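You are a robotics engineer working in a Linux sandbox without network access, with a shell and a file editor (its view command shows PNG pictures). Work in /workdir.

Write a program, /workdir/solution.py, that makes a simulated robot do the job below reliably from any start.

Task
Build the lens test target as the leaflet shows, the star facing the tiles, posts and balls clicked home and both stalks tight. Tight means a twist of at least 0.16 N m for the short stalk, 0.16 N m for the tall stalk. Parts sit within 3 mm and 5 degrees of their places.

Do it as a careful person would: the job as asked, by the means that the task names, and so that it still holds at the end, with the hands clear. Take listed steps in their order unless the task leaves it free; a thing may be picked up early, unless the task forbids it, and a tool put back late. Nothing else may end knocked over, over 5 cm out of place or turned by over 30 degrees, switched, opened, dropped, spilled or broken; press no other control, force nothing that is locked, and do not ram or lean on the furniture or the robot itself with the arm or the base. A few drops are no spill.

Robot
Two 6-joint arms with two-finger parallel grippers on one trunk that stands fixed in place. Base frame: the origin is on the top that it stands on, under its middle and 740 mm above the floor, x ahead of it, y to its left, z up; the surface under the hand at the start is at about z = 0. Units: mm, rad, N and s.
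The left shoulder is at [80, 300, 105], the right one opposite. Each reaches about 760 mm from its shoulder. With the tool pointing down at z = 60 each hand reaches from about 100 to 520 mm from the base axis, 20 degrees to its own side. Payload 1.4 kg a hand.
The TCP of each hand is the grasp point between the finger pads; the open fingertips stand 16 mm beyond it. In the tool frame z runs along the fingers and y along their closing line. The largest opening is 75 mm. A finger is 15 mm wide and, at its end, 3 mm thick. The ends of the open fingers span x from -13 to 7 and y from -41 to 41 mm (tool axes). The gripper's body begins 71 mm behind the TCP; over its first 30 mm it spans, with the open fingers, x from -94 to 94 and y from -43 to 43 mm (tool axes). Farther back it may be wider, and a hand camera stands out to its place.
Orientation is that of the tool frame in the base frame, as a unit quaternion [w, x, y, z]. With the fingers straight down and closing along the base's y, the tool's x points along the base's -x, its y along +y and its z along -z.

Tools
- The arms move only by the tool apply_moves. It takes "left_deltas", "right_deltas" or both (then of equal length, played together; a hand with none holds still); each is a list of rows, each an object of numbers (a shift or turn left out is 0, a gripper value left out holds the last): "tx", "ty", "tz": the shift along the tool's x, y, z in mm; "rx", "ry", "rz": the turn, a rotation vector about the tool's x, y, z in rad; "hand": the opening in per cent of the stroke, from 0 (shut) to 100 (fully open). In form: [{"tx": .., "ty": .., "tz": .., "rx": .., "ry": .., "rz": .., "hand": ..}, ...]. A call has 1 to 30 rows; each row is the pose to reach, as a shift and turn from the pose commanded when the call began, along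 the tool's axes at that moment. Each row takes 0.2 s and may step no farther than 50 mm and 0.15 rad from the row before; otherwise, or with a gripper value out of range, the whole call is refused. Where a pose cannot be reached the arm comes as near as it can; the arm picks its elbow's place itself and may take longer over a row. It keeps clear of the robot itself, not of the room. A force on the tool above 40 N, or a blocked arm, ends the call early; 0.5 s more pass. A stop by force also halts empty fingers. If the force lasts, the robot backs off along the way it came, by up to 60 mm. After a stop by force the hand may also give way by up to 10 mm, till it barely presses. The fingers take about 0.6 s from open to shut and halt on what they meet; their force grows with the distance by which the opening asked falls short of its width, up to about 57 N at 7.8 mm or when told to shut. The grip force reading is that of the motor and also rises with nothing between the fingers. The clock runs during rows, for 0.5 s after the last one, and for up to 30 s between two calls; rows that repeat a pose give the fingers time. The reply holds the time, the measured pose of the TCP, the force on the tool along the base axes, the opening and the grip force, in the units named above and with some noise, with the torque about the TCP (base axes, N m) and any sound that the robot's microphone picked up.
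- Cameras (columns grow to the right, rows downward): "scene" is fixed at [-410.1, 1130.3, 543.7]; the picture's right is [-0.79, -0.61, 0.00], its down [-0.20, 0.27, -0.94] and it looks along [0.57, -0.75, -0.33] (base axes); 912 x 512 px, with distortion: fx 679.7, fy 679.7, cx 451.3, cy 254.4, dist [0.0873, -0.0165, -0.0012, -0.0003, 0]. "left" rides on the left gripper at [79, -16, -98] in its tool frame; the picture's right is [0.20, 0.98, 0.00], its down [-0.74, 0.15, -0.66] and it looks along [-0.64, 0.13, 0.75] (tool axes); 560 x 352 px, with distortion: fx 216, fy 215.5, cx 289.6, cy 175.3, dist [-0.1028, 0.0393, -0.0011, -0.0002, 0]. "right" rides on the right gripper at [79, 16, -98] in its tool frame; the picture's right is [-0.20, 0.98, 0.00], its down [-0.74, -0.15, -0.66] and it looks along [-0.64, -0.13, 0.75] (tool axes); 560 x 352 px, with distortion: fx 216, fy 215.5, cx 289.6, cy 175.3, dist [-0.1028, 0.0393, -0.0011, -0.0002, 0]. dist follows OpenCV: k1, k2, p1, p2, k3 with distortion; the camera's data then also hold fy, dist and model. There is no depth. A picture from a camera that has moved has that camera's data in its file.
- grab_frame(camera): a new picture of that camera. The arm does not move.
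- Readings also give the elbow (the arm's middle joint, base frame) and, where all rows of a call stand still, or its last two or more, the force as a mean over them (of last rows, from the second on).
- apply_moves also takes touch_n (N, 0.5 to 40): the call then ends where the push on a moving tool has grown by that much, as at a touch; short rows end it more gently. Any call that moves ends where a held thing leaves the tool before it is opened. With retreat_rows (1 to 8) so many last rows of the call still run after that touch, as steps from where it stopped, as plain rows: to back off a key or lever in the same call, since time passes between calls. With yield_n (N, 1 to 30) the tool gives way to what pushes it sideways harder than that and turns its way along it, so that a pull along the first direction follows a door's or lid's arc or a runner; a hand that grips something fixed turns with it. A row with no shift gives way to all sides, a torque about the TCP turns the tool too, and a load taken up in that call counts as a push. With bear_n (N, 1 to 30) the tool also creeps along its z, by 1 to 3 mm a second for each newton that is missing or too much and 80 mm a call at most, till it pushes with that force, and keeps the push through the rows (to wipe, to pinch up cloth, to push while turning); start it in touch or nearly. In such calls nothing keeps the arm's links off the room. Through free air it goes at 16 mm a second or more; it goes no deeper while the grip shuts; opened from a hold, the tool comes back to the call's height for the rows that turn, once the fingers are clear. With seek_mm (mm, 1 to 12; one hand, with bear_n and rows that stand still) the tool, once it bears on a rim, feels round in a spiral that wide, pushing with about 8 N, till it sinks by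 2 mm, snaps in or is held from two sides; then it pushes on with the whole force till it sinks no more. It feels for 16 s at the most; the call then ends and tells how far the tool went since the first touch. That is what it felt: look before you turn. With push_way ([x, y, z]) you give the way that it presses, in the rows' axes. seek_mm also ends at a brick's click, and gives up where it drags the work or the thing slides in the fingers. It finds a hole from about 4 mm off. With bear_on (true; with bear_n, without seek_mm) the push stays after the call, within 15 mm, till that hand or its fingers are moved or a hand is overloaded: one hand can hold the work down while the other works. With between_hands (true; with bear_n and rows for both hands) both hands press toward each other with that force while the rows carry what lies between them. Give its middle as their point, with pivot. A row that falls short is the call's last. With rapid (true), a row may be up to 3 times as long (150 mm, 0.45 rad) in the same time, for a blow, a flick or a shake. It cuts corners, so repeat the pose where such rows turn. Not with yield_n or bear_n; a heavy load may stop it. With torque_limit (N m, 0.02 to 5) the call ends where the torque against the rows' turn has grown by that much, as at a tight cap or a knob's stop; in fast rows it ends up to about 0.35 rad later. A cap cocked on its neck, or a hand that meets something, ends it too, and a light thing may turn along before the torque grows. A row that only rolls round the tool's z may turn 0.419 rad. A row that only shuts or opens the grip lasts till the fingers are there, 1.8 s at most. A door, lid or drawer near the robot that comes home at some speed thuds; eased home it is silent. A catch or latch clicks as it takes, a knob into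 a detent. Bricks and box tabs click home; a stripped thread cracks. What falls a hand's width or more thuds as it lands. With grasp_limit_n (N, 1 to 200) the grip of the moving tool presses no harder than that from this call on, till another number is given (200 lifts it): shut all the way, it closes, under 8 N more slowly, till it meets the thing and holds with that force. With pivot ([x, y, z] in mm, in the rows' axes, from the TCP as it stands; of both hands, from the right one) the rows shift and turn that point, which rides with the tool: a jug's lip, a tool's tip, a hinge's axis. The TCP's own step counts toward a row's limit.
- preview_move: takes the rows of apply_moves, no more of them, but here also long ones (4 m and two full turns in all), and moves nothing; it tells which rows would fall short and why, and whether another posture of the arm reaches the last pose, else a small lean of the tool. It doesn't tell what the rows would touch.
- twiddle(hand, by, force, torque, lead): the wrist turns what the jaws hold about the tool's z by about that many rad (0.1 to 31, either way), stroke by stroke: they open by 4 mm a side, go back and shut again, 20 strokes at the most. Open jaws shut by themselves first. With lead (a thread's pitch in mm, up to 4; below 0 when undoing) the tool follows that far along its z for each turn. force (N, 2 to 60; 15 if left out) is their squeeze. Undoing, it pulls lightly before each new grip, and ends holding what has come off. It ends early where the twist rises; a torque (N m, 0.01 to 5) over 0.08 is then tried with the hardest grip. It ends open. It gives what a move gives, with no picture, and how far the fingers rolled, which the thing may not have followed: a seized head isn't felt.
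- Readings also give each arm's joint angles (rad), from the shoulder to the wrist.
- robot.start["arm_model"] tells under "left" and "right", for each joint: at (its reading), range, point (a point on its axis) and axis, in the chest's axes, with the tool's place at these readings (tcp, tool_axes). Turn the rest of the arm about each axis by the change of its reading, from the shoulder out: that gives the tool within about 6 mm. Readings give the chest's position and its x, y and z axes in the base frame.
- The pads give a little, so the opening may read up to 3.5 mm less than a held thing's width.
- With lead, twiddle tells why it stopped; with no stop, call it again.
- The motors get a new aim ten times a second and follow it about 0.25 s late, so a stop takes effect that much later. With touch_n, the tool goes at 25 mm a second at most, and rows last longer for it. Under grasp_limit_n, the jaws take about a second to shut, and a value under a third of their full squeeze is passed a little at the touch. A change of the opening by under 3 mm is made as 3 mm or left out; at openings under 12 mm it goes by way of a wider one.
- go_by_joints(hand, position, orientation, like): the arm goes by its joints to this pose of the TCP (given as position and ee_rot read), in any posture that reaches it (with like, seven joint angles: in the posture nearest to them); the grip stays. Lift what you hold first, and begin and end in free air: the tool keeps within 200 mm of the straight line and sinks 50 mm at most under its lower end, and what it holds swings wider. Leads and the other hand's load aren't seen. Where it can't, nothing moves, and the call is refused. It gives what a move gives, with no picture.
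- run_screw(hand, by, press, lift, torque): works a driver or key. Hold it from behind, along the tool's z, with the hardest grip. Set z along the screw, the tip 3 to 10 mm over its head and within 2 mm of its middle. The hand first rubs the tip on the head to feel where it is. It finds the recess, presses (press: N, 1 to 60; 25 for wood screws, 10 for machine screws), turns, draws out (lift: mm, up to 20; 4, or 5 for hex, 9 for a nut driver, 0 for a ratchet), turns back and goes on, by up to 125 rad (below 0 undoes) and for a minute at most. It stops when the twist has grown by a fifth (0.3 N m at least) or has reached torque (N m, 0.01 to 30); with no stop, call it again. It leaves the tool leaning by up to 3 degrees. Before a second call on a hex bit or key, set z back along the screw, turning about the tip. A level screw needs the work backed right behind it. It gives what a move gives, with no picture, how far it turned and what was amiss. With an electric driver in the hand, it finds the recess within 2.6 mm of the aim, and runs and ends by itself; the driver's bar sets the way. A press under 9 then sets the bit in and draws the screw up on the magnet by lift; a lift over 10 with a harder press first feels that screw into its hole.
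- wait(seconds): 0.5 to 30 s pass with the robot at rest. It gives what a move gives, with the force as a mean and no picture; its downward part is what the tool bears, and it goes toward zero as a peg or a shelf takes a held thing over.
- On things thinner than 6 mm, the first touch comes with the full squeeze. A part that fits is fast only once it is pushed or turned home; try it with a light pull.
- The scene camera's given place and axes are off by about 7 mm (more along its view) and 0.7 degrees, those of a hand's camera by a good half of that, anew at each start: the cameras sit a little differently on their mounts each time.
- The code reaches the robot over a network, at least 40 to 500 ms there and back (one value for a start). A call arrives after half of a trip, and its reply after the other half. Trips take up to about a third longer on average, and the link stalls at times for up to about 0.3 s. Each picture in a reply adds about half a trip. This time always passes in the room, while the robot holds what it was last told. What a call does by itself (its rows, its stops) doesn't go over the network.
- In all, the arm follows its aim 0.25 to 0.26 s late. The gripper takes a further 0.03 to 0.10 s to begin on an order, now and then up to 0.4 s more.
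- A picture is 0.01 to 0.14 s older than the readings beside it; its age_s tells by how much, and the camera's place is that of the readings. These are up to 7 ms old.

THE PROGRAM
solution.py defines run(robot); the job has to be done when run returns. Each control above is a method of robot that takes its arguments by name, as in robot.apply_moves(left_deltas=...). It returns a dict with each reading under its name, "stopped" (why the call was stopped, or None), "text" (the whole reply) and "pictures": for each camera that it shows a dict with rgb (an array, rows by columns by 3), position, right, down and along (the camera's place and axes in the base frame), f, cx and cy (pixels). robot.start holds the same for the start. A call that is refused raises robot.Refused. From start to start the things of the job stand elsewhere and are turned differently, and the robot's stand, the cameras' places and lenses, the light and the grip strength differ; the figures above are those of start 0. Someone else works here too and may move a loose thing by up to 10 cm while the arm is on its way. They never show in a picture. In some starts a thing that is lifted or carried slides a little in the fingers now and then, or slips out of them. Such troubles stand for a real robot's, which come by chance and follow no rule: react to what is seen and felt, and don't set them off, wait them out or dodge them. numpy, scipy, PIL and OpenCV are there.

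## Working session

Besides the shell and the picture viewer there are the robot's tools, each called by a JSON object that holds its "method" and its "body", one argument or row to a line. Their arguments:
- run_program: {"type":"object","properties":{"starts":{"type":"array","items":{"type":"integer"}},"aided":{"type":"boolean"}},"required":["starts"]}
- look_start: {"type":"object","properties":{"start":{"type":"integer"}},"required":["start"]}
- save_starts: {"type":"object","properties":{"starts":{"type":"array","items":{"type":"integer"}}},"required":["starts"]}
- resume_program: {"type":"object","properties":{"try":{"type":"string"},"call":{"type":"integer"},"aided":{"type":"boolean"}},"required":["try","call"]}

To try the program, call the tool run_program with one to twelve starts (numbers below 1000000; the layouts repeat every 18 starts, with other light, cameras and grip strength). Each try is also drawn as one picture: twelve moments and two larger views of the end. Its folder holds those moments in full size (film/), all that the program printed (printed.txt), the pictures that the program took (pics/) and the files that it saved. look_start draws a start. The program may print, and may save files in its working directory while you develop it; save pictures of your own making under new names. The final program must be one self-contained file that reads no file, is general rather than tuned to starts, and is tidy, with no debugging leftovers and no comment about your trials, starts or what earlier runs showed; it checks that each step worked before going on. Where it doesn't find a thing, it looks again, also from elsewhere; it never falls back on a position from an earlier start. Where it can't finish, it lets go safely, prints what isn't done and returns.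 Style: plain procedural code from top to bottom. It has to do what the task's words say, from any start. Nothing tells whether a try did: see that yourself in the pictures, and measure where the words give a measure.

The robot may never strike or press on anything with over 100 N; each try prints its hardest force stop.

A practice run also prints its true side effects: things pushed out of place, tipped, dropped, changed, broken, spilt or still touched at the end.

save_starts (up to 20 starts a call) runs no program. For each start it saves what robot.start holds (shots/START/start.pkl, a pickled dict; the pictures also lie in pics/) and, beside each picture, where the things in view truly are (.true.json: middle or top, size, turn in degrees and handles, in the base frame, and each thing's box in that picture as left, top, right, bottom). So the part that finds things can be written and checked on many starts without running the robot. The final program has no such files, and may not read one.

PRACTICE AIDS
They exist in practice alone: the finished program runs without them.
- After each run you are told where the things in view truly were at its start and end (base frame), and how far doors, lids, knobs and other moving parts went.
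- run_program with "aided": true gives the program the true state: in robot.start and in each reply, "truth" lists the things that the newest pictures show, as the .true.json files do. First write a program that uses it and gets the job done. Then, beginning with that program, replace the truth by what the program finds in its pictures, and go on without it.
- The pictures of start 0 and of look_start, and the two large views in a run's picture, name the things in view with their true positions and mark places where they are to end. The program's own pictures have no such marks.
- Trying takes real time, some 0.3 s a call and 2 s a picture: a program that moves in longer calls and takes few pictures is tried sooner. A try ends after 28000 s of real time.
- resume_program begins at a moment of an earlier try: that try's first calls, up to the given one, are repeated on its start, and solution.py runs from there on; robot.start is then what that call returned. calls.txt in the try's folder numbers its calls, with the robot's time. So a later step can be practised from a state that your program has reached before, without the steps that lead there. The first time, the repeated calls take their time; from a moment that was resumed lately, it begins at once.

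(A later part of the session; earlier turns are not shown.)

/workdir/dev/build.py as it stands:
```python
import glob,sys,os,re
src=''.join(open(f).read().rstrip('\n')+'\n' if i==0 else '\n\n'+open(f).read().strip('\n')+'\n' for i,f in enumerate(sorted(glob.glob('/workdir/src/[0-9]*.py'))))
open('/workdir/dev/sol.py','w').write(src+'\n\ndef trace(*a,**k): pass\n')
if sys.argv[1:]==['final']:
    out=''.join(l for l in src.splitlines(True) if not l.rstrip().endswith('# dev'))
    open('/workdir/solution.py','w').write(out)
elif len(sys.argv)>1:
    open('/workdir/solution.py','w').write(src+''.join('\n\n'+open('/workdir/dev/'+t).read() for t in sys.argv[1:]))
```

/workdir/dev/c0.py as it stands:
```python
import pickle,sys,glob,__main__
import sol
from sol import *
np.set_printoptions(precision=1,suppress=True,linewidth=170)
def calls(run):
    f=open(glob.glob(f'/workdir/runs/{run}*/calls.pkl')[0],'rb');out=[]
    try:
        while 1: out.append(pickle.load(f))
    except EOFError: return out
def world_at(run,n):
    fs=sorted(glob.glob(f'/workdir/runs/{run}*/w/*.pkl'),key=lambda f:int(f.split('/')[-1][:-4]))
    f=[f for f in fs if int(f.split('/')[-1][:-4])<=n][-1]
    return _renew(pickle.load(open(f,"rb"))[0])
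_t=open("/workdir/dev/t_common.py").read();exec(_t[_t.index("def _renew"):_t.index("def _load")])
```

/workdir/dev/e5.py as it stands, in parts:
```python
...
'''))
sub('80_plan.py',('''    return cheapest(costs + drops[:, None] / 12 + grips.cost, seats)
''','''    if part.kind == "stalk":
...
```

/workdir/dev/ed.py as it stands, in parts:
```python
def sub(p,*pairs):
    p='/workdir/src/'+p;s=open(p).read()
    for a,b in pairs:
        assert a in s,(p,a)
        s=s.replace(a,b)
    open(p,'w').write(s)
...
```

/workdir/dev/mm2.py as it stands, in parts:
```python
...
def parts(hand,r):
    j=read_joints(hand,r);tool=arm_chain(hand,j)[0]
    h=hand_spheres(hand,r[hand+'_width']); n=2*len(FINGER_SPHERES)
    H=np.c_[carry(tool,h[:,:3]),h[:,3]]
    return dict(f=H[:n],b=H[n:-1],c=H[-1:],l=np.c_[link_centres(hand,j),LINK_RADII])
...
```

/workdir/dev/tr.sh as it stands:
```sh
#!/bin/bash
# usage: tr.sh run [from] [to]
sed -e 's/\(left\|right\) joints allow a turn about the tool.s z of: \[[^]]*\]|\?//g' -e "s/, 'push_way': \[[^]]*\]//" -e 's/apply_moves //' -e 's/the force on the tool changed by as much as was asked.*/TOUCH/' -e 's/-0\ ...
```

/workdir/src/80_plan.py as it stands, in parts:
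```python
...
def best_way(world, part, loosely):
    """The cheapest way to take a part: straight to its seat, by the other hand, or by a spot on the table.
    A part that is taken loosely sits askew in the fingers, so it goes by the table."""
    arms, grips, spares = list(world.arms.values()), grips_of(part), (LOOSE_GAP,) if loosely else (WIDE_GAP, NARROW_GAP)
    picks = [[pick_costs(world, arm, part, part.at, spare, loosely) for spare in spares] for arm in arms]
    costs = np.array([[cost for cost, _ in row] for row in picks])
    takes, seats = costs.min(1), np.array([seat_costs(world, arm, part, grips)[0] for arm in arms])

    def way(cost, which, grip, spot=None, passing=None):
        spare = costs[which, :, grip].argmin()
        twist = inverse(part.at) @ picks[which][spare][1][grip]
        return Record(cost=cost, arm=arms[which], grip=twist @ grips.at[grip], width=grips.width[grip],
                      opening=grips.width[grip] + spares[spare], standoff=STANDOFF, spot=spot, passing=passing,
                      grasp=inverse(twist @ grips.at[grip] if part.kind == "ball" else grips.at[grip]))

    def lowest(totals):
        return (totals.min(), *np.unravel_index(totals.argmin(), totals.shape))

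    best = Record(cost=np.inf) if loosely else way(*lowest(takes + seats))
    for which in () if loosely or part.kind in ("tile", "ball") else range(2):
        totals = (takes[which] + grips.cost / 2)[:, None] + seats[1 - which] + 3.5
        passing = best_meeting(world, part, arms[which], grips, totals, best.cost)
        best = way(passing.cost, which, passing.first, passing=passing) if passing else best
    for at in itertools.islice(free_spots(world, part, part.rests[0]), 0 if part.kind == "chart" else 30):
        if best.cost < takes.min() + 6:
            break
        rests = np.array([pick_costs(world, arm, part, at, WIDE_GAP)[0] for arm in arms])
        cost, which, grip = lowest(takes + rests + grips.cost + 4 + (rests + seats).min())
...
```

```bash
cd /workdir/dev; python3 - <<'E'
from ed import *
sub('80_plan.py',('''    A part that is taken loosely sits askew in the fingers, so it goes by the table."""
''','''    Any part but a ball sits askew in a loose grip, and then goes by the table."""
'''),
('''    best = Record(cost=np.inf) if loosely else way(*lowest(takes + seats))
''','''    best = Record(cost=np.inf) if loosely and part.kind != "ball" else way(*lowest(takes + seats))
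'''))
E
cat t_full.py t_common.py; ls ../runs/034_start44*/w; ls -d ../runs/034*; grep -n "PLAN\|TROUBLE" ../runs/034_start44*/printed.txt | cut -c1-150 | tail -32 | head -16
```

```text
import traceback as _tb
_run,_survey,_new_world,_build_in=run,survey,new_world,build_in
def run(robot):
    global survey,new_world,build_in
    robot=_Proxy(robot)
    def new_world(robot):
        _W[0]=_load(_CFG['resume'],robot) if _CFG.get('resume') else _new_world(robot)
        return _W[0]
    if _CFG.get('resume'): survey=lambda world: None
    def build_in(world,part):
        k=world.parts.index(part)
        if k>_CFG.get('upto',99): raise Failed('enough')
        if k in _CFG.get('parts',range(18)) and not (part.placed and (part.fast or part.kind not in FASTENINGS)): _build_in(world,part)
    try: _run(robot)
    except Exception:
        trace(_tb.format_exc().replace('\n','\n%d '%_N[0]));print('CRASH',_tb.format_exc()[-200:])
    _save(_W[0],'end')
import pickle as _pk, time as _tm, os as _os, json as _js
_log = open('trace.txt', 'w'); _N = [0, 0]
def _fmt(a):
    if isinstance(a, (float, np.floating)): return '%.2f' % a
    if isinstance(a, np.ndarray): return '[' + ' '.join('%.1f' % x for x in a.ravel()) + ']'
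    return str(a)
def trace(*a, view=None, items=()):
    tag = ''
    if view is not None:
        _N[1] += 1; tag = ' <v%d>' % _N[1]; _os.makedirs('v', exist_ok=True)
        d = {k: x for k, x in vars(view).items() if k not in ('tint', 'screens', 'blockers')}
        names = {id(BASE): 'BASE'}; names.update({id(p.form): p.name for p in _W[0].parts})
        _pk.dump((d, view.screens[0][1], [(names.get(id(f), f), at) for f, at in items]), open('v/%d.pkl' % _N[1], 'wb'))
    _log.write('%d ' % _N[0] + ' '.join(map(_fmt, a)) + tag + '\n'); _log.flush()
class _Proxy:
    def __init__(s, r): s._r = r; s.start = r.start; s.Refused = r.Refused; s.f = open('replies.txt', 'w'); s.p = open('calls.pkl', 'wb')
    def __getattr__(s, k):
        def call(**kw):
            t = _tm.time(); r = getattr(s._r, k)(**kw); _N[0] += 1
            _pk.dump((_N[0], k, kw, {a: b for a, b in r.items() if a != 'pictures'}), s.p); s.p.flush()
            opt = {a: b for a, b in kw.items() if not a.endswith('deltas')}
            s.f.write('#%d %s %s (%.1fs real)\n%s\n' % (_N[0], k, opt, _tm.time() - t, r['text'])); s.f.flush()
            extra = [l for l in r['text'].splitlines() if not l.startswith(('clock', 'left_', 'right_', 'chest'))]
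            if k != 'grab_frame':
                h = 'left' if 'left_deltas' in kw or kw.get('hand') == 'left' else 'right'
                if opt or r['stopped'] or len(extra) > 1: trace('   >', k, opt, 'F', np.array(r[h + '_force']), 'w', r[h + '_width'], '|'.join(extra)[:330])
            return r
        return call
_W = [None]
def _save(world, tag):
    r, m = world.robot, world.mishaps; world.robot = world.mishaps = None; _os.makedirs('w', exist_ok=True)
    _pk.dump((world, _N[0]), open('w/%d.pkl' % _N[0], 'wb')); world.robot, world.mishaps = r, m; trace('== saved', tag)
def _renew(world):
    olds = {p.name: p for p in world.parts}; world.parts = []
    for new in new_parts():
        old = olds[new.name]; keep = {k: getattr(old, k) for k in ('at', 'placed', 'last', 'lost', 'fast', 'shunned') if hasattr(old, k)}
        keep.setdefault('fast', old.placed and old.kind in FASTENINGS)
        old.__dict__.pop('grips', None); old.__dict__.update(vars(new), **keep); world.parts.append(old); grips_of(old)
    for arm in world.arms.values(): arm.balks = getattr(arm, 'balks', 0)
    world.astray = getattr(world, 'astray', False)
    world.mat = getattr(world, 'mat', world.base); world.snaps = getattr(world, 'snaps', 0)
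    world.trunk = [(POLE, np.eye(4))] + [(PEDESTAL, pose(arm_foot(hand))) for hand in SIDE]
    world.floors = [(TABLE, np.eye(4)), (MAT, world.mat), (HOLDERS, world.mat), (BASE, world.base)]
    world.fixtures = world.trunk + [(LEAFLET, world.mat), (OUTSKIRTS, world.mat)]
    return world
def _load(path, robot):
    world, n = _pk.load(open(path, 'rb')); world.robot = robot; world.mishaps = (Failed, robot.Refused, ValueError); _N[0] = n; _renew(world)
    for arm in world.arms.values(): arm.joints = read_joints(arm.name, robot.start) if 'left_position' in robot.start else arm.joints
    return world
_CFG = _js.load(open('/workdir/dev/cfg.json')) if _os.path.exists('/workdir/dev/cfg.json') else {}
101.pkl
104.pkl
139.pkl
158.pkl
179.pkl
200.pkl
219.pkl
239.pkl
258.pkl
277.pkl
306.pkl
335.pkl
386.pkl
414.pkl
441.pkl
458.pkl
547.pkl
681.pkl
718.pkl
722.pkl
751.pkl
766.pkl
797.pkl
810.pkl
82.pkl
835.pkl
866.pkl
894.pkl
922.pkl
955.pkl
../runs/034_start44
../runs/034_start45
../runs/034_start47
../runs/034_start48
../runs/034_start49
../runs/034_start50
../runs/034_start51
../runs/034_start52
../runs/034_start53
../runs/034_start54
../runs/034_start58
../runs/034_start59
```

```bash
cd /workdir/dev; W=150 ./tr.sh 034_start44 716 753 | grep -v "settle\|creep" | head -40; python3 -c "
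from c0 import *
for n in (718,722):
    w=world_at('034_start44',n);p=w.parts[17];print(p.at if p.at is None else p.at[:3,3],p.lost,len(p.shunned),p.last)"; sed -n '720,726p' ../runs/034_start44/calls.txt | cut -c1-120
```

```text
717    > {} F [-0.6 2.6 14.8] w 13.30 heard: snap
717   press 4 [-0.6 2.6 14.8] joints off [-6.3 -5.4 -1.3 -2.4 7.1 0] trim [2.4 -7.1 0] lead 5.71
718 == saved grey ball
718 PLAN grey ball right 10.05 direct [-8.8 -0.1 28.5] [0.9 0 -0.3]
722 spot grey ball 0.15 0.48 [0.6 -0.2 -0.1 0 0 0] <v149>
722 TROUBLE grey ball the grey ball is not where it was
722 == saved grey ball
732 FIND grey ball 0 4 [126.3 -170.9 13.0]
732 PLAN grey ball right 12.53 direct [-7.5 0.8 31.4] [0.8 -0.1 -0.6]
735    > {} F [3.3 -2.5 0.1] w 46.80 right hand out of reach, approached as far as the arm can: row 18 (row 18: the arm would meet the robot's body; s
736 spot grey ball 0.48 0.82 [0.1 -0.6 -0.2 0.2 0.1 0.6] <v150>
737    > {} F [3.3 -1.7 -1.2] w 46.80 right hand out of reach, approached as far as the arm can: row 1 (row 1: the arm would meet the robot's body; sh
738    > {} F [3.4 -1.6 -0.6] w 46.80 right hand out of reach, approached as far as the arm can: row 1 (row 1: the arm would meet the robot's body; sh
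739    > {} F [2.1 -1.2 0.6] w 46.80 right hand out of reach, approached as far as the arm can: row 1 (row 1: the arm would meet the robot's body; sho
740    > {} F [1.2 -0.8 -0.4] w 46.80 right hand out of reach, approached as far as the arm can: row 1 (row 1: the arm would meet the robot's body; sh
741    > {} F [2.7 -1.6 0.3] w 46.80 right hand out of reach, approached as far as the arm can: row 1 (row 1: the arm would meet the robot's body; sho
742    > {} F [2.4 -1.0 -0.3] w 46.80 right hand out of reach, approached as far as the arm can: row 1 (row 1: the arm would meet the robot's body; sh
743    > {'touch_n': 12} F [2.6 -1.3 0.5] w 46.80 right hand out of reach, approached as far as the arm can: row 1 (row 1: the arm would meet the robo
744    > {} F [2.0 -1.3 0.9] w 46.80 right hand out of reach, approached as far as the arm can: row 1 (row 1: the arm would meet the robot's body; sho
745    > {} F [2.8 -0.9 0.5] w 46.80 right hand out of reach, approached as far as the arm can: row 1 (row 1: the arm would meet the robot's body; sho
746    > {} F [2.0 -0.3 1.2] w 46.80 right hand out of reach, approached as far as the arm can: row 1 (row 1: the arm would meet the robot's body; sho
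747    > {} F [2.4 -0.2 0.2] w 46.80 right hand out of reach, approached as far as the arm can: row 1 (row 1: the arm would meet the robot's body; sho
748    > {} F [2.0 -1.1 0.2] w 46.80 right hand out of reach, approached as far as the arm can: row 1 (row 1: the arm would meet the robot's body; sho
751    > {} F [-1.1 4.9 1.2] w 46.80 right hand out of reach, approached as far as the arm can: row 1 (row 1: the arm would meet the robot's body; sho
751 TROUBLE grey ball the fingers did not get the grey ball
751 == saved grey ball
[ 126.5 -170.3   13. ] False 0 None
[ 126.5 -170.3   13. ] True 1 [ 126.5 -170.3   13. ]
720 1528.8 s apply_moves
721 1533.2 s apply_moves
722 1533.6 s grab_frame
723 1538.6 s apply_moves
724 1543.0 s apply_moves
725 1548.4 s apply_moves
726 1548.8 s grab_frame
```

```bash
cd /workdir/dev; echo '{"resume":"/workdir/runs/034_start44/w/718.pkl"}' > cfg.json; python3 build.py t_common.py t_full.py
```

```text
(no output)
```

{"method": "resume_program", "body": {
  "try": "034_start44",
  "call": 718
}}

```text
start 44: the program ran to its end; ended at 2031 s after 236 calls; force stops 0; side effects: none; picture: runs/037_start44/film.png
truly, at the start (base frame, mm): target base middle [330.0, -20.0, 24.0], turned -90.0 degrees; white tile middle [373.0, 383.0, 17.0], turned -55.0 degrees; grey tile middle [175.0, 256.0, 17.0], turned -117.0 degrees; black tile middle [474.0, 227.0, 14.0], turned -62.0 degrees; teal tile middle [381.0, 323.0, 17.0], turned -163.0 degrees; purple tile middle [393.0, 178.0, 17.0], turned 19.0 degrees; yellow tile middle [133.0, 304.0, 13.0], turned 98.0 degrees; red tile middle [286.0, 196.0, 17.0], turned 133.0 degrees; green tile middle [310.0, 377.0, 17.0], turned -118.0 degrees; star chart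 middle [432.0, -290.0, 59.0], turned -90.0 degrees; orange rail middle [132.0, -5.0, 13.0], turned 51.0 degrees; focus ramp middle [288.0, -420.0, 42.0], turned -143.0 degrees; grooved post middle [370.0, -220.0, 74.0], turned -90.0 degrees; grooved post middle [370.0, -285.0, 74.0], turned -90.0 degrees; short stalk middle [295.0, -220.0, 35.0], turned -90.0 degrees; mirror ball middle [172.0, -200.0, 25.0], turned -80.0 degrees
truly, at the end (base frame, mm): target base middle [330.0, -20.0, 24.0], turned -90.0 degrees; white tile middle [349.0, 26.0, 30.0], turned 180.0 degrees; black tile middle [348.0, -66.0, 30.0], turned -90.0 degrees; teal tile middle [302.0, 26.0, 30.0], turned -180.0 degrees; purple tile middle [303.0, -20.0, 30.0], turned 0.0 degrees; yellow tile middle [302.0, -66.0, 30.0], turned -89.0 degrees; red tile middle [257.0, 26.0, 30.0], turned 90.0 degrees; star chart middle [410.0, -20.0, 93.0], turned -90.0 degrees; orange rail middle [410.0, -19.0, 152.0], turned 90.0 degrees; focus ramp middle [295.0, -134.0, 55.0], turned -90.0 degrees; grooved post middle [410.0, 65.0, 94.0], turned -89.0 degrees; grooved post middle [410.0, -105.0, 94.0], turned -90.0 degrees; short stalk middle [262.0, 93.0, 55.0], turned 49.0 degrees; mirror ball middle [262.0, 93.0, 96.0], turned 92.0 degrees; tall stalk middle [335.0, 93.0, 73.0], turned 178.0 degrees; grey ball middle [335.0, 93.0, 131.0], turned 137.0 degrees
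The lens test target is built.
```

```bash
cd /workdir/dev; W=170 ./tr.sh 037_start44 718 1000 | grep -v "settle\|creep\|base 0\|miss \|over \|far " | cut -c1-150 | head -90; echo '{}' > cfg.json; python3 build.py t_common.py t_full.py
```

```text
718 == saved grey ball
718 PLAN grey ball right 8.04 direct [-7.2 1.6 31.6] [0.9 -0.1 -0.5]
721 spot grey ball 0.26 0.74 [0.2 0.4 -0.6 -0.1 0.3 -0.2] <v1>
723    > {'touch_n': 12} F [-0.6 0.2 2.4] w 59.80 
726 in hand 0.88 40 [-0.1 -0.3 -0.6 0 -0.1 0] free 0.88 [0.7 3.4 2.5 0.9 -7.2 7.8] <v2>
728 in hand 0.86 40 [-0.1 0 -0.1 0 0 0] free 0.87 [1.6 -3.4 3.0 -4.4 5.6 7.9] <v3>
733 == saved grey ball
733 PLAN grey ball right 1.00 direct [-4.1 0 26.8] [0.9 0 -0.3]
735 spot grey ball 0.59 0.92 [0.5 1.6 0.1 -0.2 0.2 0.3] <v4>
738    > {'touch_n': 12} F [-1.9 0.1 1.1] w 54.10 
742 in hand 0.88 61 [0.1 0.2 -0.4 0.1 0 -0.2] free 0.89 [0.2 0.3 -0.6 -0.2 0.4 -0.4] <v5>
747 in hand 0.73 112 [0.7 0.5 0.3 0 -0.1 0] free 0.73 [0.7 0.5 0.3 -0.2 0.1 0] <v8>
747 witness <v9>
754   press 5 [-2.1 -3.0 8.9] joints off [0.3 0 -3.5 -8.4 -6.3 0] trim [8.4 6.3 0] lead 29.39
755   press 10 [-1.2 -2.4 14.9] joints off [3.0 -1.6 -2.6 -11.6 -5.7 0.5] trim [20.0 12.0 -0.6] lead 60.46
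758 in hand 0.69 103 [0 -0.1 0.2 -0.9 1.0 0] free 0.69 [0 -0.1 0.3 -1.0 1.2 0] <v12>
758 witness <v13>
758 foot [1.3 1.6 2.2 2.0] [0.4 0.4]
762 seated grey ball 0.73 141 free 0.53 <v16>
762 approach left 0.32 [0 -0.3 -0.9]
762 get clear 1
769   press 4 [0.8 -0.7 10.5] joints off [0.0 -3.3 -6.1 3.6 2.1 6.3] trim [-3.6 -2.1 -6.3] lead 5.66
770   press 8 [-2.3 2.5 13.3] joints off [-2.2 -2.6 -7.8 3.8 2.0 6.5] trim [-7.4 -4.1 -12.8] lead 10.47
771    > {} F [-1.8 1.4 15.9] w 13.00 heard: snap
771   press 12 [-1.8 1.4 15.9] joints off [2.5 -2.8 -7.5 4.8 -1.7 -3.3] trim [-12.3 -2.4 -9.5] lead 15.21
783 seated black tile 0.91 190 free 0.92 <v22>
783 seated grey tile 0.85 179 free 0.84 <v23>
783 seated white tile 0.90 194 free 0.90 <v24>
783 seated yellow tile 0.59 175 free 0.92 <v25>
791 seated yellow tile 0.58 190 free 0.93 <v30>
800 seated yellow tile 0.62 183 free 0.92 <v35>
800 seated purple tile 0.85 172 free 0.86 <v36>
800 seated teal tile 0.91 187 free 0.91 <v37>
800 seated blue tile 0.83 179 free 0.83 <v38>
800 seated green tile 0.76 113 free 0.73 <v39>
800 seated red tile 0.85 106 free 0.82 <v40>
808 seated star chart 0.96 726 <v45>
808 seated rail 0.91 351 free 0.85 <v46>
808 seated ramp 0.68 1027 free 0.61 <v47>
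808 == saved yellow tile
818 FIND yellow tile 0 4 False
863 FIND yellow tile 1 19 False
873 FIND yellow tile 2 4 False
917 FIND yellow tile 3 19 False
925 plate yellow tile 0.83 0.95 [304.0 -66.3 25.0]
925 PLAN yellow tile right 1.33 direct [0 -4.7 24.5] [0.0 0.3 -0.9]
927 spot yellow tile 0.62 0.96 [0.1 0.1 -0.2 0 0.4 -0.5] <v48>
929    > {'touch_n': 12} F [0.4 -0.4 2.3] w 43.90 
933 in hand 0.88 46 [0.8 -0.4 0.3 -0.1 -0.6 0.2] free 0.97 [-0.2 -0.2 1.5 -0.4 2.4 0.3] <v49>
935 in hand 0.82 46 [0.2 0 -0.1 0 -0.2 0] free 0.86 [1.3 -0.1 -0.8 0.2 -0.8 0.4] <v51>
945 seated yellow tile 0.88 41 free 0.95 <v53>
953 seated black tile 0.83 173 free 0.82 <v58>
953 seated grey tile 0.89 194 free 0.87 <v59>
953 seated white tile 0.87 194 free 0.86 <v60>
953 seated yellow tile 0.90 179 free 0.90 <v61>
953 seated purple tile 0.89 190 free 0.87 <v62>
953 seated teal tile 0.89 190 free 0.87 <v63>
953 seated blue tile 0.90 152 free 0.88 <v64>
953 seated green tile 0.87 190 free 0.86 <v65>
953 seated red tile 0.93 179 free 0.92 <v66>
953 seated star chart 0.92 1693 <v67>
953 seated rail 0.90 676 free 0.85 <v68>
953 seated ramp 0.68 526 free 0.65 <v69>
954 == saved end
```

{"method": "run_program", "body": {
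  "starts": [60,61,62,63,64,65,66,67,68,69,70,71]
}}

```text
start 60: the program ran to its end; ended at 819 s after 509 calls; force stops 0; side effects: none; picture: runs/038_start60/film.png
truly, at the start (base frame, mm): target base middle [380.0, 30.0, 24.0], turned -90.0 degrees; white tile middle [364.0, 223.0, 17.0], turned -95.0 degrees; grey tile middle [252.0, 386.0, 17.0], turned -82.0 degrees; black tile middle [394.0, 370.0, 17.0], turned -167.0 degrees; teal tile middle [240.0, 240.0, 17.0], turned -98.0 degrees; purple tile middle [457.0, 217.0, 17.0], turned -83.0 degrees; red tile middle [444.0, 368.0, 17.0], turned -47.0 degrees; green tile middle [481.0, 304.0, 17.0], turned -10.0 degrees; blue tile middle [499.0, 416.0, 17.0], turned -23.0 degrees; star chart middle [482.0, -240.0, 59.0], turned -90.0 degrees; orange rail middle [172.0, -29.0, 11.0], turned 101.0 degrees; focus ramp middle [361.0, -395.0, 42.0], turned 133.0 degrees; grooved post middle [420.0, -170.0, 74.0], turned -90.0 degrees; grooved post middle [420.0, -235.0, 74.0], turned -90.0 degrees; short stalk middle [339.0, -192.0, 18.0], turned -31.0 degrees; tall stalk middle [345.0, -245.0, 53.0], turned -90.0 degrees
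truly, at the end (base frame, mm): target base middle [380.0, 30.0, 24.0], turned -90.0 degrees; white tile middle [398.0, 76.0, 30.0], turned 180.0 degrees; grey tile middle [398.0, 30.0, 30.0], turned -180.0 degrees; black tile middle [398.0, -16.0, 30.0], turned 180.0 degrees; teal tile middle [352.0, 76.0, 30.0], turned -90.0 degrees; purple tile middle [352.0, 30.0, 30.0], turned 0.0 degrees; yellow tile middle [352.0, -17.0, 30.0], turned -180.0 degrees; red tile middle [306.0, 76.0, 30.0], turned -90.0 degrees; green tile middle [306.0, 29.0, 30.0], turned -90.0 degrees; blue tile middle [306.0, -16.0, 30.0], turned 0.0 degrees; star chart middle [460.0, 29.0, 93.0], turned -90.0 degrees; orange rail middle [461.0, 29.0, 152.0], turned 90.0 degrees; focus ramp middle [345.0, -84.0, 55.0], turned -90.0 degrees; grooved post middle [460.0, 115.0, 94.0], turned -90.0 degrees; grooved post middle [460.0, -55.0, 94.0], turned -89.0 degrees; short stalk middle [339.0, -192.0, 18.0], turned -31.0 degrees
While working on the short stalk: no grip reaches the short stalk.
While working on the short stalk: no grip reaches the short stalk.
While working on the short stalk: no grip reaches the short stalk.
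While working on the short stalk: no grip reaches the short stalk.
While working on the short stalk: no grip reaches the short stalk.
While working on the short stalk: no grip reaches the short stalk.
While working on the short stalk: no grip reaches the short stalk.
While working on the short stalk: no grip reaches the short stalk.
While working on the short stalk: no grip reaches the short stalk.
While working on the short stalk: no grip reaches the short stalk.
Stopped: the short stalk could not be put in.
Not done: short stalk, tall stalk, mirror ball, grey ball.

start 61: the program ran to its end; ended at 1972 s after 991 calls; force stops 0; side effects: none; picture: runs/038_start61/film.png
truly, at the start (base frame, mm): target base middle [330.0, 80.0, 24.0], turned -90.0 degrees; grey tile middle [270.0, 480.0, 17.0], turned 96.0 degrees; black tile middle [436.0, 349.0, 17.0], turned 162.0 degrees; teal tile middle [246.0, 265.0, 17.0], turned -151.0 degrees; purple tile middle [375.0, 285.0, 17.0], turned -100.0 degrees; yellow tile middle [204.0, 397.0, 17.0], turned 23.0 degrees; red tile middle [331.0, 442.0, 17.0], turned 179.0 degrees; green tile middle [344.0, 378.0, 17.0], turned 27.0 degrees; blue tile middle [300.0, 285.0, 17.0], turned -79.0 degrees; star chart middle [432.0, -190.0, 59.0], turned -90.0 degrees; orange rail middle [151.0, 69.0, 14.0], turned 126.0 degrees; focus ramp middle [266.0, -301.0, 42.0], turned -80.0 degrees; grooved post middle [370.0, -120.0, 74.0], turned -90.0 degrees; grooved post middle [370.0, -185.0, 74.0], turned -90.0 degrees; short stalk middle [267.0, -123.0, 18.0], turned 135.0 degrees; mirror ball middle [21.0, -131.0, 17.0], turned 163.0 degrees
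truly, at the end (base frame, mm): target base middle [330.0, 80.0, 24.0], turned -90.0 degrees; white tile middle [348.0, 126.0, 30.0], turned 90.0 degrees; grey tile middle [348.0, 80.0, 30.0], turned 0.0 degrees; black tile middle [349.0, 34.0, 30.0], turned 0.0 degrees; teal tile middle [302.0, 126.0, 30.0], turned -180.0 degrees; purple tile middle [302.0, 80.0, 30.0], turned -180.0 degrees; yellow tile middle [303.0, 34.0, 30.0], turned 90.0 degrees; red tile middle [256.0, 126.0, 30.0], turned -180.0 degrees; green tile middle [257.0, 80.0, 30.0], turned 0.0 degrees; blue tile middle [257.0, 34.0, 30.0], turned 0.0 degrees; star chart middle [410.0, 80.0, 93.0], turned -90.0 degrees; orange rail middle [411.0, 81.0, 152.0], turned 90.0 degrees; focus ramp middle [295.0, -34.0, 55.0], turned -90.0 degrees; grooved post middle [410.0, 165.0, 94.0], turned -90.0 degrees; grooved post middle [410.0, -5.0, 94.0], turned -89.0 degrees; short stalk middle [262.0, 193.0, 55.0], turned -2.0 degrees
The short stalk took a twist of 0.54 N m.
The tall stalk took a twist of 0.34 N m.
While working on the mirror ball: the mirror ball is not where it was.
While working on the mirror ball: the mirror ball is not where it was.
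While working on the mirror ball: the mirror ball is not where it was.
While working on the mirror ball: the mirror ball is not where it was.
While working on the mirror ball: the mirror ball is not where it was.
While working on the mirror ball: the left arm was held up (it fell short).
The lens test target is built.

start 62: the program ran to its end; ended at 1451 s after 800 calls; force stops 0; side effects: none; picture: runs/038_start62/film.png
truly, at the start (base frame, mm): target base middle [330.0, -20.0, 24.0], turned -90.0 degrees; white tile middle [373.0, 383.0, 17.0], turned -55.0 degrees; grey tile middle [175.0, 256.0, 17.0], turned -117.0 degrees; black tile middle [474.0, 227.0, 14.0], turned -62.0 degrees; teal tile middle [381.0, 323.0, 17.0], turned -163.0 degrees; purple tile middle [393.0, 178.0, 17.0], turned 19.0 degrees; yellow tile middle [133.0, 304.0, 13.0], turned 98.0 degrees; red tile middle [286.0, 196.0, 17.0], turned 133.0 degrees; green tile middle [310.0, 377.0, 17.0], turned -118.0 degrees; blue tile middle [218.0, 165.0, 17.0], turned 122.0 degrees; star chart middle [432.0, -290.0, 59.0], turned -90.0 degrees; orange rail middle [132.0, -5.0, 13.0], turned 51.0 degrees; focus ramp middle [288.0, -420.0, 42.0], turned -143.0 degrees; grooved post middle [370.0, -220.0, 74.0], turned -90.0 degrees; grooved post middle [370.0, -285.0, 74.0], turned -90.0 degrees; short stalk middle [295.0, -220.0, 35.0], turned -90.0 degrees
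truly, at the end (base frame, mm): target base middle [330.0, -20.0, 24.0], turned -90.0 degrees; white tile middle [348.0, 26.0, 30.0], turned -90.0 degrees; grey tile middle [348.0, -21.0, 30.0], turned 90.0 degrees; black tile middle [348.0, -66.0, 30.0], turned -90.0 degrees; teal tile middle [302.0, 26.0, 30.0], turned 90.0 degrees; purple tile middle [302.0, -20.0, 30.0], turned 0.0 degrees; yellow tile middle [302.0, -66.0, 30.0], turned 90.0 degrees; red tile middle [256.0, 26.0, 30.0], turned 90.0 degrees; green tile middle [256.0, -21.0, 30.0], turned -180.0 degrees; blue tile middle [255.0, -66.0, 30.0], turned -180.0 degrees; star chart middle [410.0, -20.0, 93.0], turned -90.0 degrees; orange rail middle [409.0, -19.0, 152.0], turned 90.0 degrees; focus ramp middle [295.0, -134.0, 55.0], turned -90.0 degrees; grooved post middle [410.0, 65.0, 94.0], turned -89.0 degrees; grooved post middle [410.0, -105.0, 94.0], turned -89.0 degrees; short stalk middle [262.0, 93.0, 55.0], turned 114.0 degrees
The short stalk took a twist of 0.36 N m.
The tall stalk took a twist of 0.44 N m.
The lens test target is built.

start 63: the program ran to its end; ended at 1420 s after 843 calls; force stops 0; side effects: none; picture: runs/038_start63/film.png
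truly, at the start (base frame, mm): target base middle [380.0, 30.0, 24.0], turned -90.0 degrees; white tile middle [422.0, 401.0, 17.0], turned 79.0 degrees; grey tile middle [263.0, 281.0, 17.0], turned -18.0 degrees; black tile middle [244.0, 186.0, 17.0], turned -158.0 degrees; teal tile middle [275.0, 235.0, 17.0], turned -86.0 degrees; purple tile middle [469.0, 240.0, 17.0], turned -108.0 degrees; yellow tile middle [185.0, 328.0, 14.0], turned -136.0 degrees; red tile middle [381.0, 355.0, 17.0], turned -180.0 degrees; green tile middle [383.0, 462.0, 14.0], turned 167.0 degrees; blue tile middle [352.0, 256.0, 17.0], turned -82.0 degrees; star chart middle [482.0, -240.0, 59.0], turned -90.0 degrees; orange rail middle [124.0, 64.0, 6.0], turned 91.0 degrees; focus ramp middle [321.0, -333.0, 42.0], turned -163.0 degrees; grooved post middle [420.0, -170.0, 74.0], turned -90.0 degrees; grooved post middle [420.0, -235.0, 74.0], turned -90.0 degrees; short stalk middle [345.0, -170.0, 35.0], turned -90.0 degrees
truly, at the end (base frame, mm): target base middle [380.0, 30.0, 24.0], turned -90.0 degrees; white tile middle [399.0, 77.0, 30.0], turned 0.0 degrees; grey tile middle [398.0, 30.0, 30.0], turned 180.0 degrees; black tile middle [398.0, -16.0, 30.0], turned -180.0 degrees; teal tile middle [353.0, 76.0, 30.0], turned 180.0 degrees; purple tile middle [353.0, 30.0, 30.0], turned 0.0 degrees; yellow tile middle [352.0, -16.0, 30.0], turned 90.0 degrees; red tile middle [307.0, 76.0, 30.0], turned 90.0 degrees; green tile middle [306.0, 30.0, 30.0], turned 90.0 degrees; blue tile middle [307.0, -15.0, 30.0], turned 0.0 degrees; star chart middle [460.0, 30.0, 93.0], turned -90.0 degrees; orange rail middle [460.0, 29.0, 152.0], turned 90.0 degrees; focus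 ramp middle [345.0, -84.0, 55.0], turned -90.0 degrees; grooved post middle [460.0, 115.0, 94.0], turned -90.0 degrees; grooved post middle [460.0, -55.0, 94.0], turned -90.0 degrees; short stalk middle [312.0, 143.0, 55.0], turned -65.0 degrees
While working on the blue tile: the blue tile is not where it was.
The short stalk took a twist of 0.33 N m.
The tall stalk took a twist of 0.39 N m.
The lens test target is built.

start 64: the program ran to its end; ended at 1499 s after 819 calls; force stops 0; side effects: none; picture: runs/038_start64/film.png
truly, at the start (base frame, mm): target base middle [380.0, -70.0, 24.0], turned -90.0 degrees; grey tile middle [242.0, 269.0, 17.0], turned -178.0 degrees; black tile middle [223.0, 109.0, 17.0], turned 76.0 degrees; teal tile middle [401.0, 231.0, 17.0], turned -154.0 degrees; purple tile middle [462.0, 139.0, 17.0], turned -72.0 degrees; red tile middle [347.0, 298.0, 17.0], turned 28.0 degrees; green tile middle [468.0, 327.0, 17.0], turned 111.0 degrees; blue tile middle [400.0, 304.0, 17.0], turned -55.0 degrees; star chart middle [482.0, -340.0, 59.0], turned -90.0 degrees; orange rail middle [165.0, -56.0, 11.0], turned -116.0 degrees; focus ramp middle [348.0, -408.0, 42.0], turned 75.0 degrees; grooved post middle [420.0, -270.0, 74.0], turned -90.0 degrees; grooved post middle [420.0, -335.0, 74.0], turned -90.0 degrees; short stalk middle [332.0, -254.0, 18.0], turned -51.0 degrees; mirror ball middle [168.0, -380.0, 17.0], turned 83.0 degrees; tall stalk middle [345.0, -345.0, 53.0], turned -90.0 degrees
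truly, at the end (base frame, mm): target base middle [380.0, -70.0, 24.0], turned -90.0 degrees; white tile middle [398.0, -24.0, 30.0], turned -91.0 degrees; grey tile middle [399.0, -69.0, 30.0], turned 180.0 degrees; black tile middle [398.0, -116.0, 30.0], turned 90.0 degrees; teal tile middle [352.0, -23.0, 30.0], turned -180.0 degrees; purple tile middle [353.0, -70.0, 30.0], turned -90.0 degrees; yellow tile middle [352.0, -115.0, 30.0], turned 90.0 degrees; green tile middle [306.0, -70.0, 30.0], turned 91.0 degrees; blue tile middle [306.0, -116.0, 30.0], turned -179.0 degrees; star chart middle [460.0, -71.0, 93.0], turned -90.0 degrees; orange rail middle [461.0, -69.0, 152.0], turned -90.0 degrees; focus ramp middle [345.0, -183.0, 55.0], turned -90.0 degrees; grooved post middle [460.0, 15.0, 94.0], turned -90.0 degrees; grooved post middle [460.0, -155.0, 94.0], turned -90.0 degrees; short stalk middle [312.0, 43.0, 55.0], turned 176.0 degrees; mirror ball middle [312.0, 43.0, 96.0], turned 90.0 degrees
While working on the short stalk: the short stalk is not where it was.
The short stalk took a twist of 0.39 N m.
The tall stalk took a twist of 0.47 N m.
The lens test target is built.

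start 65: the program ran to its end; ended at 1544 s after 833 calls; force stops 0; side effects: none; picture: runs/038_start65/film.png
truly, at the start (base frame, mm): target base middle [380.0, 130.0, 24.0], turned -90.0 degrees; white tile middle [442.0, 462.0, 17.0], turned 87.0 degrees; grey tile middle [265.0, 516.0, 17.0], turned -72.0 degrees; black tile middle [465.0, 537.0, 17.0], turned -89.0 degrees; teal tile middle [364.0, 428.0, 17.0], turned 29.0 degrees; purple tile middle [413.0, 325.0, 17.0], turned -72.0 degrees; yellow tile middle [206.0, 516.0, 17.0], turned 22.0 degrees; red tile middle [357.0, 539.0, 17.0], turned -153.0 degrees; green tile middle [507.0, 390.0, 17.0], turned -65.0 degrees; blue tile middle [187.0, 261.0, 14.0], turned 90.0 degrees; star chart middle [482.0, -140.0, 59.0], turned -90.0 degrees; orange rail middle [106.0, 78.0, 6.0], turned -83.0 degrees; focus ramp middle [310.0, -228.0, 42.0], turned -89.0 degrees; grooved post middle [420.0, -70.0, 74.0], turned -90.0 degrees; grooved post middle [420.0, -135.0, 74.0], turned -90.0 degrees; short stalk middle [334.0, -111.0, 18.0], turned -113.0 degrees
truly, at the end (base frame, mm): target base middle [380.0, 130.0, 24.0], turned -90.0 degrees; white tile middle [399.0, 176.0, 30.0], turned 0.0 degrees; grey tile middle [398.0, 130.0, 30.0], turned -179.0 degrees; black tile middle [398.0, 84.0, 30.0], turned -90.0 degrees; teal tile middle [352.0, 176.0, 30.0], turned 90.0 degrees; purple tile middle [352.0, 130.0, 30.0], turned -90.0 degrees; yellow tile middle [352.0, 84.0, 30.0], turned -90.0 degrees; red tile middle [306.0, 176.0, 30.0], turned 180.0 degrees; green tile middle [306.0, 131.0, 30.0], turned -90.0 degrees; blue tile middle [306.0, 84.0, 30.0],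 turned -90.0 degrees; star chart middle [460.0, 130.0, 93.0], turned -90.0 degrees; orange rail middle [460.0, 129.0, 152.0], turned 90.0 degrees; focus ramp middle [345.0, 16.0, 55.0], turned -90.0 degrees; grooved post middle [460.0, 215.0, 94.0], turned -90.0 degrees; grooved post middle [460.0, 45.0, 94.0], turned -90.0 degrees; short stalk middle [312.0, 243.0, 55.0], turned 16.0 degrees
The short stalk took a twist of 0.34 N m.
While working on the tall stalk: the tall stalk is not where it was.
The tall stalk took a twist of 0.35 N m.
The lens test target is built.

start 66: the program ran to its end; ended at 1861 s after 892 calls; force stops 0; side effects: none; picture: runs/038_start66/film.png
truly, at the start (base frame, mm): target base middle [380.0, 30.0, 24.0], turned -90.0 degrees; white tile middle [483.0, 391.0, 17.0], turned 176.0 degrees; grey tile middle [285.0, 307.0, 17.0], turned -24.0 degrees; black tile middle [426.0, 442.0, 17.0], turned -124.0 degrees; teal tile middle [440.0, 293.0, 17.0], turned 110.0 degrees; purple tile middle [471.0, 240.0, 17.0], turned -116.0 degrees; yellow tile middle [219.0, 268.0, 17.0], turned -85.0 degrees; red tile middle [425.0, 370.0, 17.0], turned -111.0 degrees; green tile middle [189.0, 167.0, 15.0], turned 120.0 degrees; blue tile middle [357.0, 426.0, 17.0], turned -171.0 degrees; star chart middle [482.0, -240.0, 59.0], turned -90.0 degrees; orange rail middle [196.0, -23.0, 14.0], turned 79.0 degrees; focus ramp middle [381.0, -392.0, 42.0], turned -152.0 degrees; grooved post middle [420.0, -170.0, 74.0], turned -90.0 degrees; grooved post middle [420.0, -235.0, 74.0], turned -90.0 degrees; short stalk middle [331.0, -293.0, 18.0], turned -74.0 degrees
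truly, at the end (base frame, mm): target base middle [381.0, 30.0, 24.0], turned -90.0 degrees; white tile middle [399.0, 76.0, 30.0], turned 180.0 degrees; grey tile middle [399.0, 30.0, 30.0], turned -90.0 degrees; black tile middle [399.0, -16.0, 30.0], turned -90.0 degrees; teal tile middle [353.0, 76.0, 30.0], turned 90.0 degrees; purple tile middle [353.0, 30.0, 30.0], turned -90.0 degrees; yellow tile middle [353.0, -16.0, 30.0], turned 0.0 degrees; red tile middle [307.0, 76.0, 30.0], turned 90.0 degrees; green tile middle [306.0, 30.0, 30.0], turned 0.0 degrees; blue tile middle [306.0, -16.0, 30.0], turned -90.0 degrees; star chart middle [461.0, 30.0, 93.0], turned -90.0 degrees; orange rail middle [461.0, 29.0, 152.0], turned 90.0 degrees; focus ramp middle [345.0, -84.0, 55.0], turned -90.0 degrees; grooved post middle [461.0, 115.0, 94.0], turned -89.0 degrees; grooved post middle [460.0, -55.0, 94.0], turned -89.0 degrees; short stalk middle [313.0, 143.0, 55.0], turned 31.0 degrees
The short stalk took a twist of 0.36 N m.
While working on the tall stalk: the fingers did not get the tall stalk.
The tall stalk took a twist of 0.33 N m.
The lens test target is built.

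start 67: the program ran to its end; ended at 1579 s after 851 calls; force stops 0; side effects: none; picture: runs/038_start67/film.png
truly, at the start (base frame, mm): target base middle [373.0, 16.0, 24.0], turned -90.0 degrees; white tile middle [460.0, 386.0, 17.0], turned 23.0 degrees; grey tile middle [224.0, 314.0, 17.0], turned 49.0 degrees; black tile middle [357.0, 403.0, 17.0], turned -135.0 degrees; teal tile middle [235.0, 225.0, 17.0], turned -58.0 degrees; purple tile middle [388.0, 215.0, 17.0], turned 171.0 degrees; yellow tile middle [245.0, 403.0, 17.0], turned -62.0 degrees; red tile middle [438.0, 447.0, 13.0], turned 0.0 degrees; green tile middle [472.0, 282.0, 17.0], turned 20.0 degrees; blue tile middle [493.0, 328.0, 17.0], turned 6.0 degrees; star chart middle [476.0, -254.0, 59.0], turned -90.0 degrees; orange rail middle [187.0, -23.0, 14.0], turned -72.0 degrees; focus ramp middle [343.0, -345.0, 42.0], turned 32.0 degrees; grooved post middle [413.0, -184.0, 74.0], turned -90.0 degrees; grooved post middle [414.0, -249.0, 74.0], turned -90.0 degrees; short stalk middle [314.0, -193.0, 18.0], turned -57.0 degrees
truly, at the end (base frame, mm): target base middle [373.0, 16.0, 24.0], turned -90.0 degrees; white tile middle [391.0, 62.0, 30.0], turned 0.0 degrees; grey tile middle [391.0, 16.0, 30.0], turned -1.0 degrees; black tile middle [391.0, -30.0, 30.0], turned 91.0 degrees; teal tile middle [345.0, 62.0, 30.0], turned 180.0 degrees; purple tile middle [345.0, 16.0, 30.0], turned -180.0 degrees; yellow tile middle [345.0, -30.0, 30.0], turned 0.0 degrees; red tile middle [299.0, 62.0, 30.0], turned -180.0 degrees; green tile middle [299.0, 16.0, 30.0], turned -90.0 degrees; blue tile middle [299.0, -30.0, 30.0], turned 1.0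 degrees; star chart middle [453.0, 17.0, 93.0], turned -90.0 degrees; orange rail middle [453.0, 17.0, 152.0], turned -90.0 degrees; focus ramp middle [338.0, -98.0, 55.0], turned -89.0 degrees; grooved post middle [453.0, 102.0, 94.0], turned -88.0 degrees; grooved post middle [453.0, -68.0, 94.0], turned -89.0 degrees; short stalk middle [305.0, 129.0, 55.0], turned -26.0 degrees
The short stalk took a twist of 0.34 N m.
The tall stalk took a twist of 0.42 N m.
The lens test target is built.

start 68: the program ran to its end; ended at 1485 s after 865 calls; force stops 0; side effects: none; picture: runs/038_start68/film.png
truly, at the start (base frame, mm): target base middle [380.0, 30.0, 24.0], turned -90.0 degrees; white tile middle [527.0, 349.0, 14.0], turned -166.0 degrees; grey tile middle [287.0, 307.0, 17.0], turned -137.0 degrees; black tile middle [359.0, 233.0, 17.0], turned -103.0 degrees; teal tile middle [199.0, 199.0, 17.0], turned 32.0 degrees; purple tile middle [425.0, 222.0, 17.0], turned 171.0 degrees; yellow tile middle [190.0, 424.0, 16.0], turned -44.0 degrees; red tile middle [475.0, 306.0, 17.0], turned 103.0 degrees; green tile middle [395.0, 283.0, 17.0], turned -165.0 degrees; blue tile middle [399.0, 464.0, 13.0], turned -171.0 degrees; star chart middle [482.0, -240.0, 59.0], turned -90.0 degrees; focus ramp middle [342.0, -369.0, 42.0], turned 67.0 degrees; grooved post middle [420.0, -170.0, 74.0], turned -90.0 degrees; grooved post middle [420.0, -235.0, 74.0], turned -90.0 degrees; short stalk middle [345.0, -170.0, 35.0], turned -90.0 degrees; mirror ball middle [208.0, -204.0, 25.0], turned -83.0 degrees
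truly, at the end (base frame, mm): target base middle [380.0, 30.0, 24.0], turned -90.0 degrees; white tile middle [399.0, 76.0, 30.0], turned 90.0 degrees; grey tile middle [398.0, 31.0, 30.0], turned 180.0 degrees; black tile middle [398.0, -15.0, 30.0], turned -90.0 degrees; teal tile middle [352.0, 77.0, 30.0], turned 90.0 degrees; purple tile middle [353.0, 31.0, 30.0], turned -180.0 degrees; yellow tile middle [352.0, -16.0, 30.0], turned -180.0 degrees; red tile middle [307.0, 76.0, 30.0], turned 0.0 degrees; green tile middle [307.0, 30.0, 30.0], turned 180.0 degrees; blue tile middle [306.0, -16.0, 30.0], turned 90.0 degrees; star chart middle [460.0, 29.0, 93.0], turned -90.0 degrees; orange rail middle [460.0, 29.0, 152.0], turned -90.0 degrees; focus ramp middle [345.0, -84.0, 55.0], turned -90.0 degrees; grooved post middle [460.0, 115.0, 94.0], turned -90.0 degrees; grooved post middle [460.0, -55.0, 94.0], turned -90.0 degrees; short stalk middle [313.0, 143.0, 55.0], turned 0.0 degrees
The short stalk took a twist of 0.39 N m.
The tall stalk took a twist of 0.58 N m.
While working on the grey ball: the grey ball is not where it was.
The lens test target is built.

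start 69: the program ran to its end; ended at 1794 s after 926 calls; force stops 0; side effects: none; picture: runs/038_start69/film.png
truly, at the start (base frame, mm): target base middle [380.0, 80.0, 24.0], turned -90.0 degrees; white tile middle [461.0, 505.0, 15.0], turned -39.0 degrees; grey tile middle [241.0, 461.0, 17.0], turned 171.0 degrees; black tile middle [374.0, 265.0, 17.0], turned 31.0 degrees; teal tile middle [410.0, 343.0, 17.0], turned 53.0 degrees; purple tile middle [445.0, 268.0, 17.0], turned -112.0 degrees; yellow tile middle [191.0, 339.0, 16.0], turned -35.0 degrees; red tile middle [282.0, 266.0, 17.0], turned 145.0 degrees; green tile middle [512.0, 330.0, 17.0], turned -49.0 degrees; blue tile middle [481.0, 428.0, 17.0], turned 118.0 degrees; star chart middle [482.0, -190.0, 59.0], turned -90.0 degrees; orange rail middle [162.0, 57.0, 6.0], turned 83.0 degrees; focus ramp middle [314.0, -349.0, 42.0], turned -20.0 degrees; grooved post middle [420.0, -120.0, 74.0], turned -90.0 degrees; grooved post middle [420.0, -185.0, 74.0], turned -90.0 degrees; short stalk middle [345.0, -120.0, 35.0], turned -90.0 degrees
truly, at the end (base frame, mm): target base middle [380.0, 80.0, 24.0], turned -90.0 degrees; white tile middle [398.0, 126.0, 30.0], turned 180.0 degrees; grey tile middle [399.0, 79.0, 30.0], turned 0.0 degrees; black tile middle [398.0, 34.0, 30.0], turned 0.0 degrees; teal tile middle [352.0, 126.0, 30.0], turned -90.0 degrees; purple tile middle [353.0, 79.0, 30.0], turned 180.0 degrees; yellow tile middle [352.0, 34.0, 30.0], turned 180.0 degrees; red tile middle [306.0, 125.0, 30.0], turned 0.0 degrees; green tile middle [306.0, 80.0, 30.0], turned -90.0 degrees; blue tile middle [307.0, 34.0, 30.0], turned 0.0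 degrees; star chart middle [460.0, 79.0, 93.0], turned -90.0 degrees; orange rail middle [460.0, 79.0, 152.0], turned 90.0 degrees; focus ramp middle [345.0, -34.0, 55.0], turned -90.0 degrees; grooved post middle [460.0, 165.0, 94.0], turned -91.0 degrees; grooved post middle [460.0, -5.0, 94.0], turned -89.0 degrees; short stalk middle [312.0, 193.0, 55.0], turned 70.0 degrees
While working on the yellow tile: the yellow tile is not where it was.
The short stalk took a twist of 0.40 N m.
The tall stalk took a twist of 0.39 N m.
The lens test target is built.

start 70: the program ran to its end; ended at 1457 s after 810 calls; force stops 0; side effects: none; picture: runs/038_start70/film.png
truly, at the start (base frame, mm): target base middle [380.0, -70.0, 24.0], turned -90.0 degrees; white tile middle [470.0, 156.0, 17.0], turned -89.0 degrees; grey tile middle [125.0, 182.0, 9.0], turned 172.0 degrees; black tile middle [397.0, 345.0, 17.0], turned 143.0 degrees; teal tile middle [307.0, 149.0, 17.0], turned -153.0 degrees; purple tile middle [377.0, 146.0, 17.0], turned 56.0 degrees; yellow tile middle [257.0, 251.0, 17.0], turned -24.0 degrees; red tile middle [182.0, 116.0, 13.0], turned -76.0 degrees; green tile middle [526.0, 180.0, 14.0], turned -65.0 degrees; blue tile middle [496.0, 309.0, 17.0], turned -109.0 degrees; star chart middle [482.0, -340.0, 59.0], turned -90.0 degrees; orange rail middle [250.0, -79.0, 14.0], turned 86.0 degrees; focus ramp middle [336.0, -322.0, 42.0], turned -70.0 degrees; grooved post middle [420.0, -270.0, 74.0], turned -90.0 degrees; grooved post middle [420.0, -335.0, 74.0], turned -90.0 degrees; short stalk middle [413.0, -527.0, 10.0], turned 143.0 degrees
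truly, at the end (base frame, mm): target base middle [380.0, -70.0, 24.0], turned -90.0 degrees; white tile middle [399.0, -24.0, 30.0], turned -90.0 degrees; grey tile middle [398.0, -70.0, 30.0], turned 91.0 degrees; black tile middle [399.0, -115.0, 30.0], turned 90.0 degrees; teal tile middle [352.0, -24.0, 30.0], turned -180.0 degrees; purple tile middle [353.0, -70.0, 30.0], turned 0.0 degrees; yellow tile middle [353.0, -116.0, 30.0], turned -90.0 degrees; red tile middle [306.0, -24.0, 30.0], turned 0.0 degrees; green tile middle [306.0, -70.0, 30.0], turned -1.0 degrees; blue tile middle [306.0, -116.0, 30.0], turned 90.0 degrees; star chart middle [460.0, -69.0, 93.0], turned -90.0 degrees; orange rail middle [460.0, -69.0, 152.0], turned 90.0 degrees; focus ramp middle [345.0, -184.0, 55.0], turned -90.0 degrees; grooved post middle [460.0, 15.0, 94.0], turned -90.0 degrees; grooved post middle [460.0, -155.0, 94.0], turned -89.0 degrees; mirror ball middle [312.0, 43.0, 96.0], turned 91.0 degrees
The short stalk took a twist of 0.33 N m.
The tall stalk took a twist of 0.35 N m.
The lens test target is built.

start 71: the program ran to its end; ended at 1644 s after 901 calls; force stops 0; side effects: none; picture: runs/038_start71/film.png
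truly, at the start (base frame, mm): target base middle [380.0, 80.0, 24.0], turned -90.0 degrees; white tile middle [494.0, 344.0, 17.0], turned 63.0 degrees; grey tile middle [239.0, 337.0, 17.0], turned -129.0 degrees; black tile middle [408.0, 375.0, 17.0], turned -140.0 degrees; teal tile middle [303.0, 266.0, 17.0], turned -169.0 degrees; purple tile middle [406.0, 280.0, 17.0], turned 10.0 degrees; yellow tile middle [306.0, 463.0, 17.0], turned -83.0 degrees; red tile middle [485.0, 436.0, 17.0], turned -166.0 degrees; green tile middle [456.0, 487.0, 17.0], turned -44.0 degrees; blue tile middle [401.0, 472.0, 17.0], turned -85.0 degrees; star chart middle [482.0, -190.0, 59.0], turned -90.0 degrees; orange rail middle [171.0, 145.0, 12.0], turned -129.0 degrees; focus ramp middle [341.0, -362.0, 40.0], turned 37.0 degrees; grooved post middle [420.0, -120.0, 74.0], turned -90.0 degrees; grooved post middle [420.0, -185.0, 74.0], turned -90.0 degrees; short stalk middle [323.0, -272.0, 18.0], turned -47.0 degrees
truly, at the end (base frame, mm): target base middle [380.0, 80.0, 24.0], turned -90.0 degrees; white tile middle [398.0, 126.0, 30.0], turned 0.0 degrees; grey tile middle [399.0, 80.0, 30.0], turned 90.0 degrees; black tile middle [398.0, 34.0, 30.0], turned -180.0 degrees; teal tile middle [352.0, 126.0, 30.0], turned -180.0 degrees; purple tile middle [352.0, 80.0, 30.0], turned 179.0 degrees; yellow tile middle [353.0, 34.0, 30.0], turned 179.0 degrees; red tile middle [306.0, 126.0, 30.0], turned 90.0 degrees; green tile middle [306.0, 79.0, 30.0], turned -90.0 degrees; blue tile middle [307.0, 34.0, 30.0], turned -90.0 degrees; star chart middle [460.0, 80.0, 93.0], turned -90.0 degrees; orange rail middle [461.0, 79.0, 152.0], turned -90.0 degrees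; focus ramp middle [345.0, -34.0, 55.0], turned -90.0 degrees; grooved post middle [460.0, 165.0, 94.0], turned -90.0 degrees; grooved post middle [460.0, -5.0, 94.0], turned -90.0 degrees; short stalk middle [312.0, 193.0, 55.0], turned -4.0 degrees
While working on the white tile: the white tile is not where it was.
The short stalk took a twist of 0.34 N m.
The tall stalk took a twist of 0.32 N m.
The lens test target is built.
```

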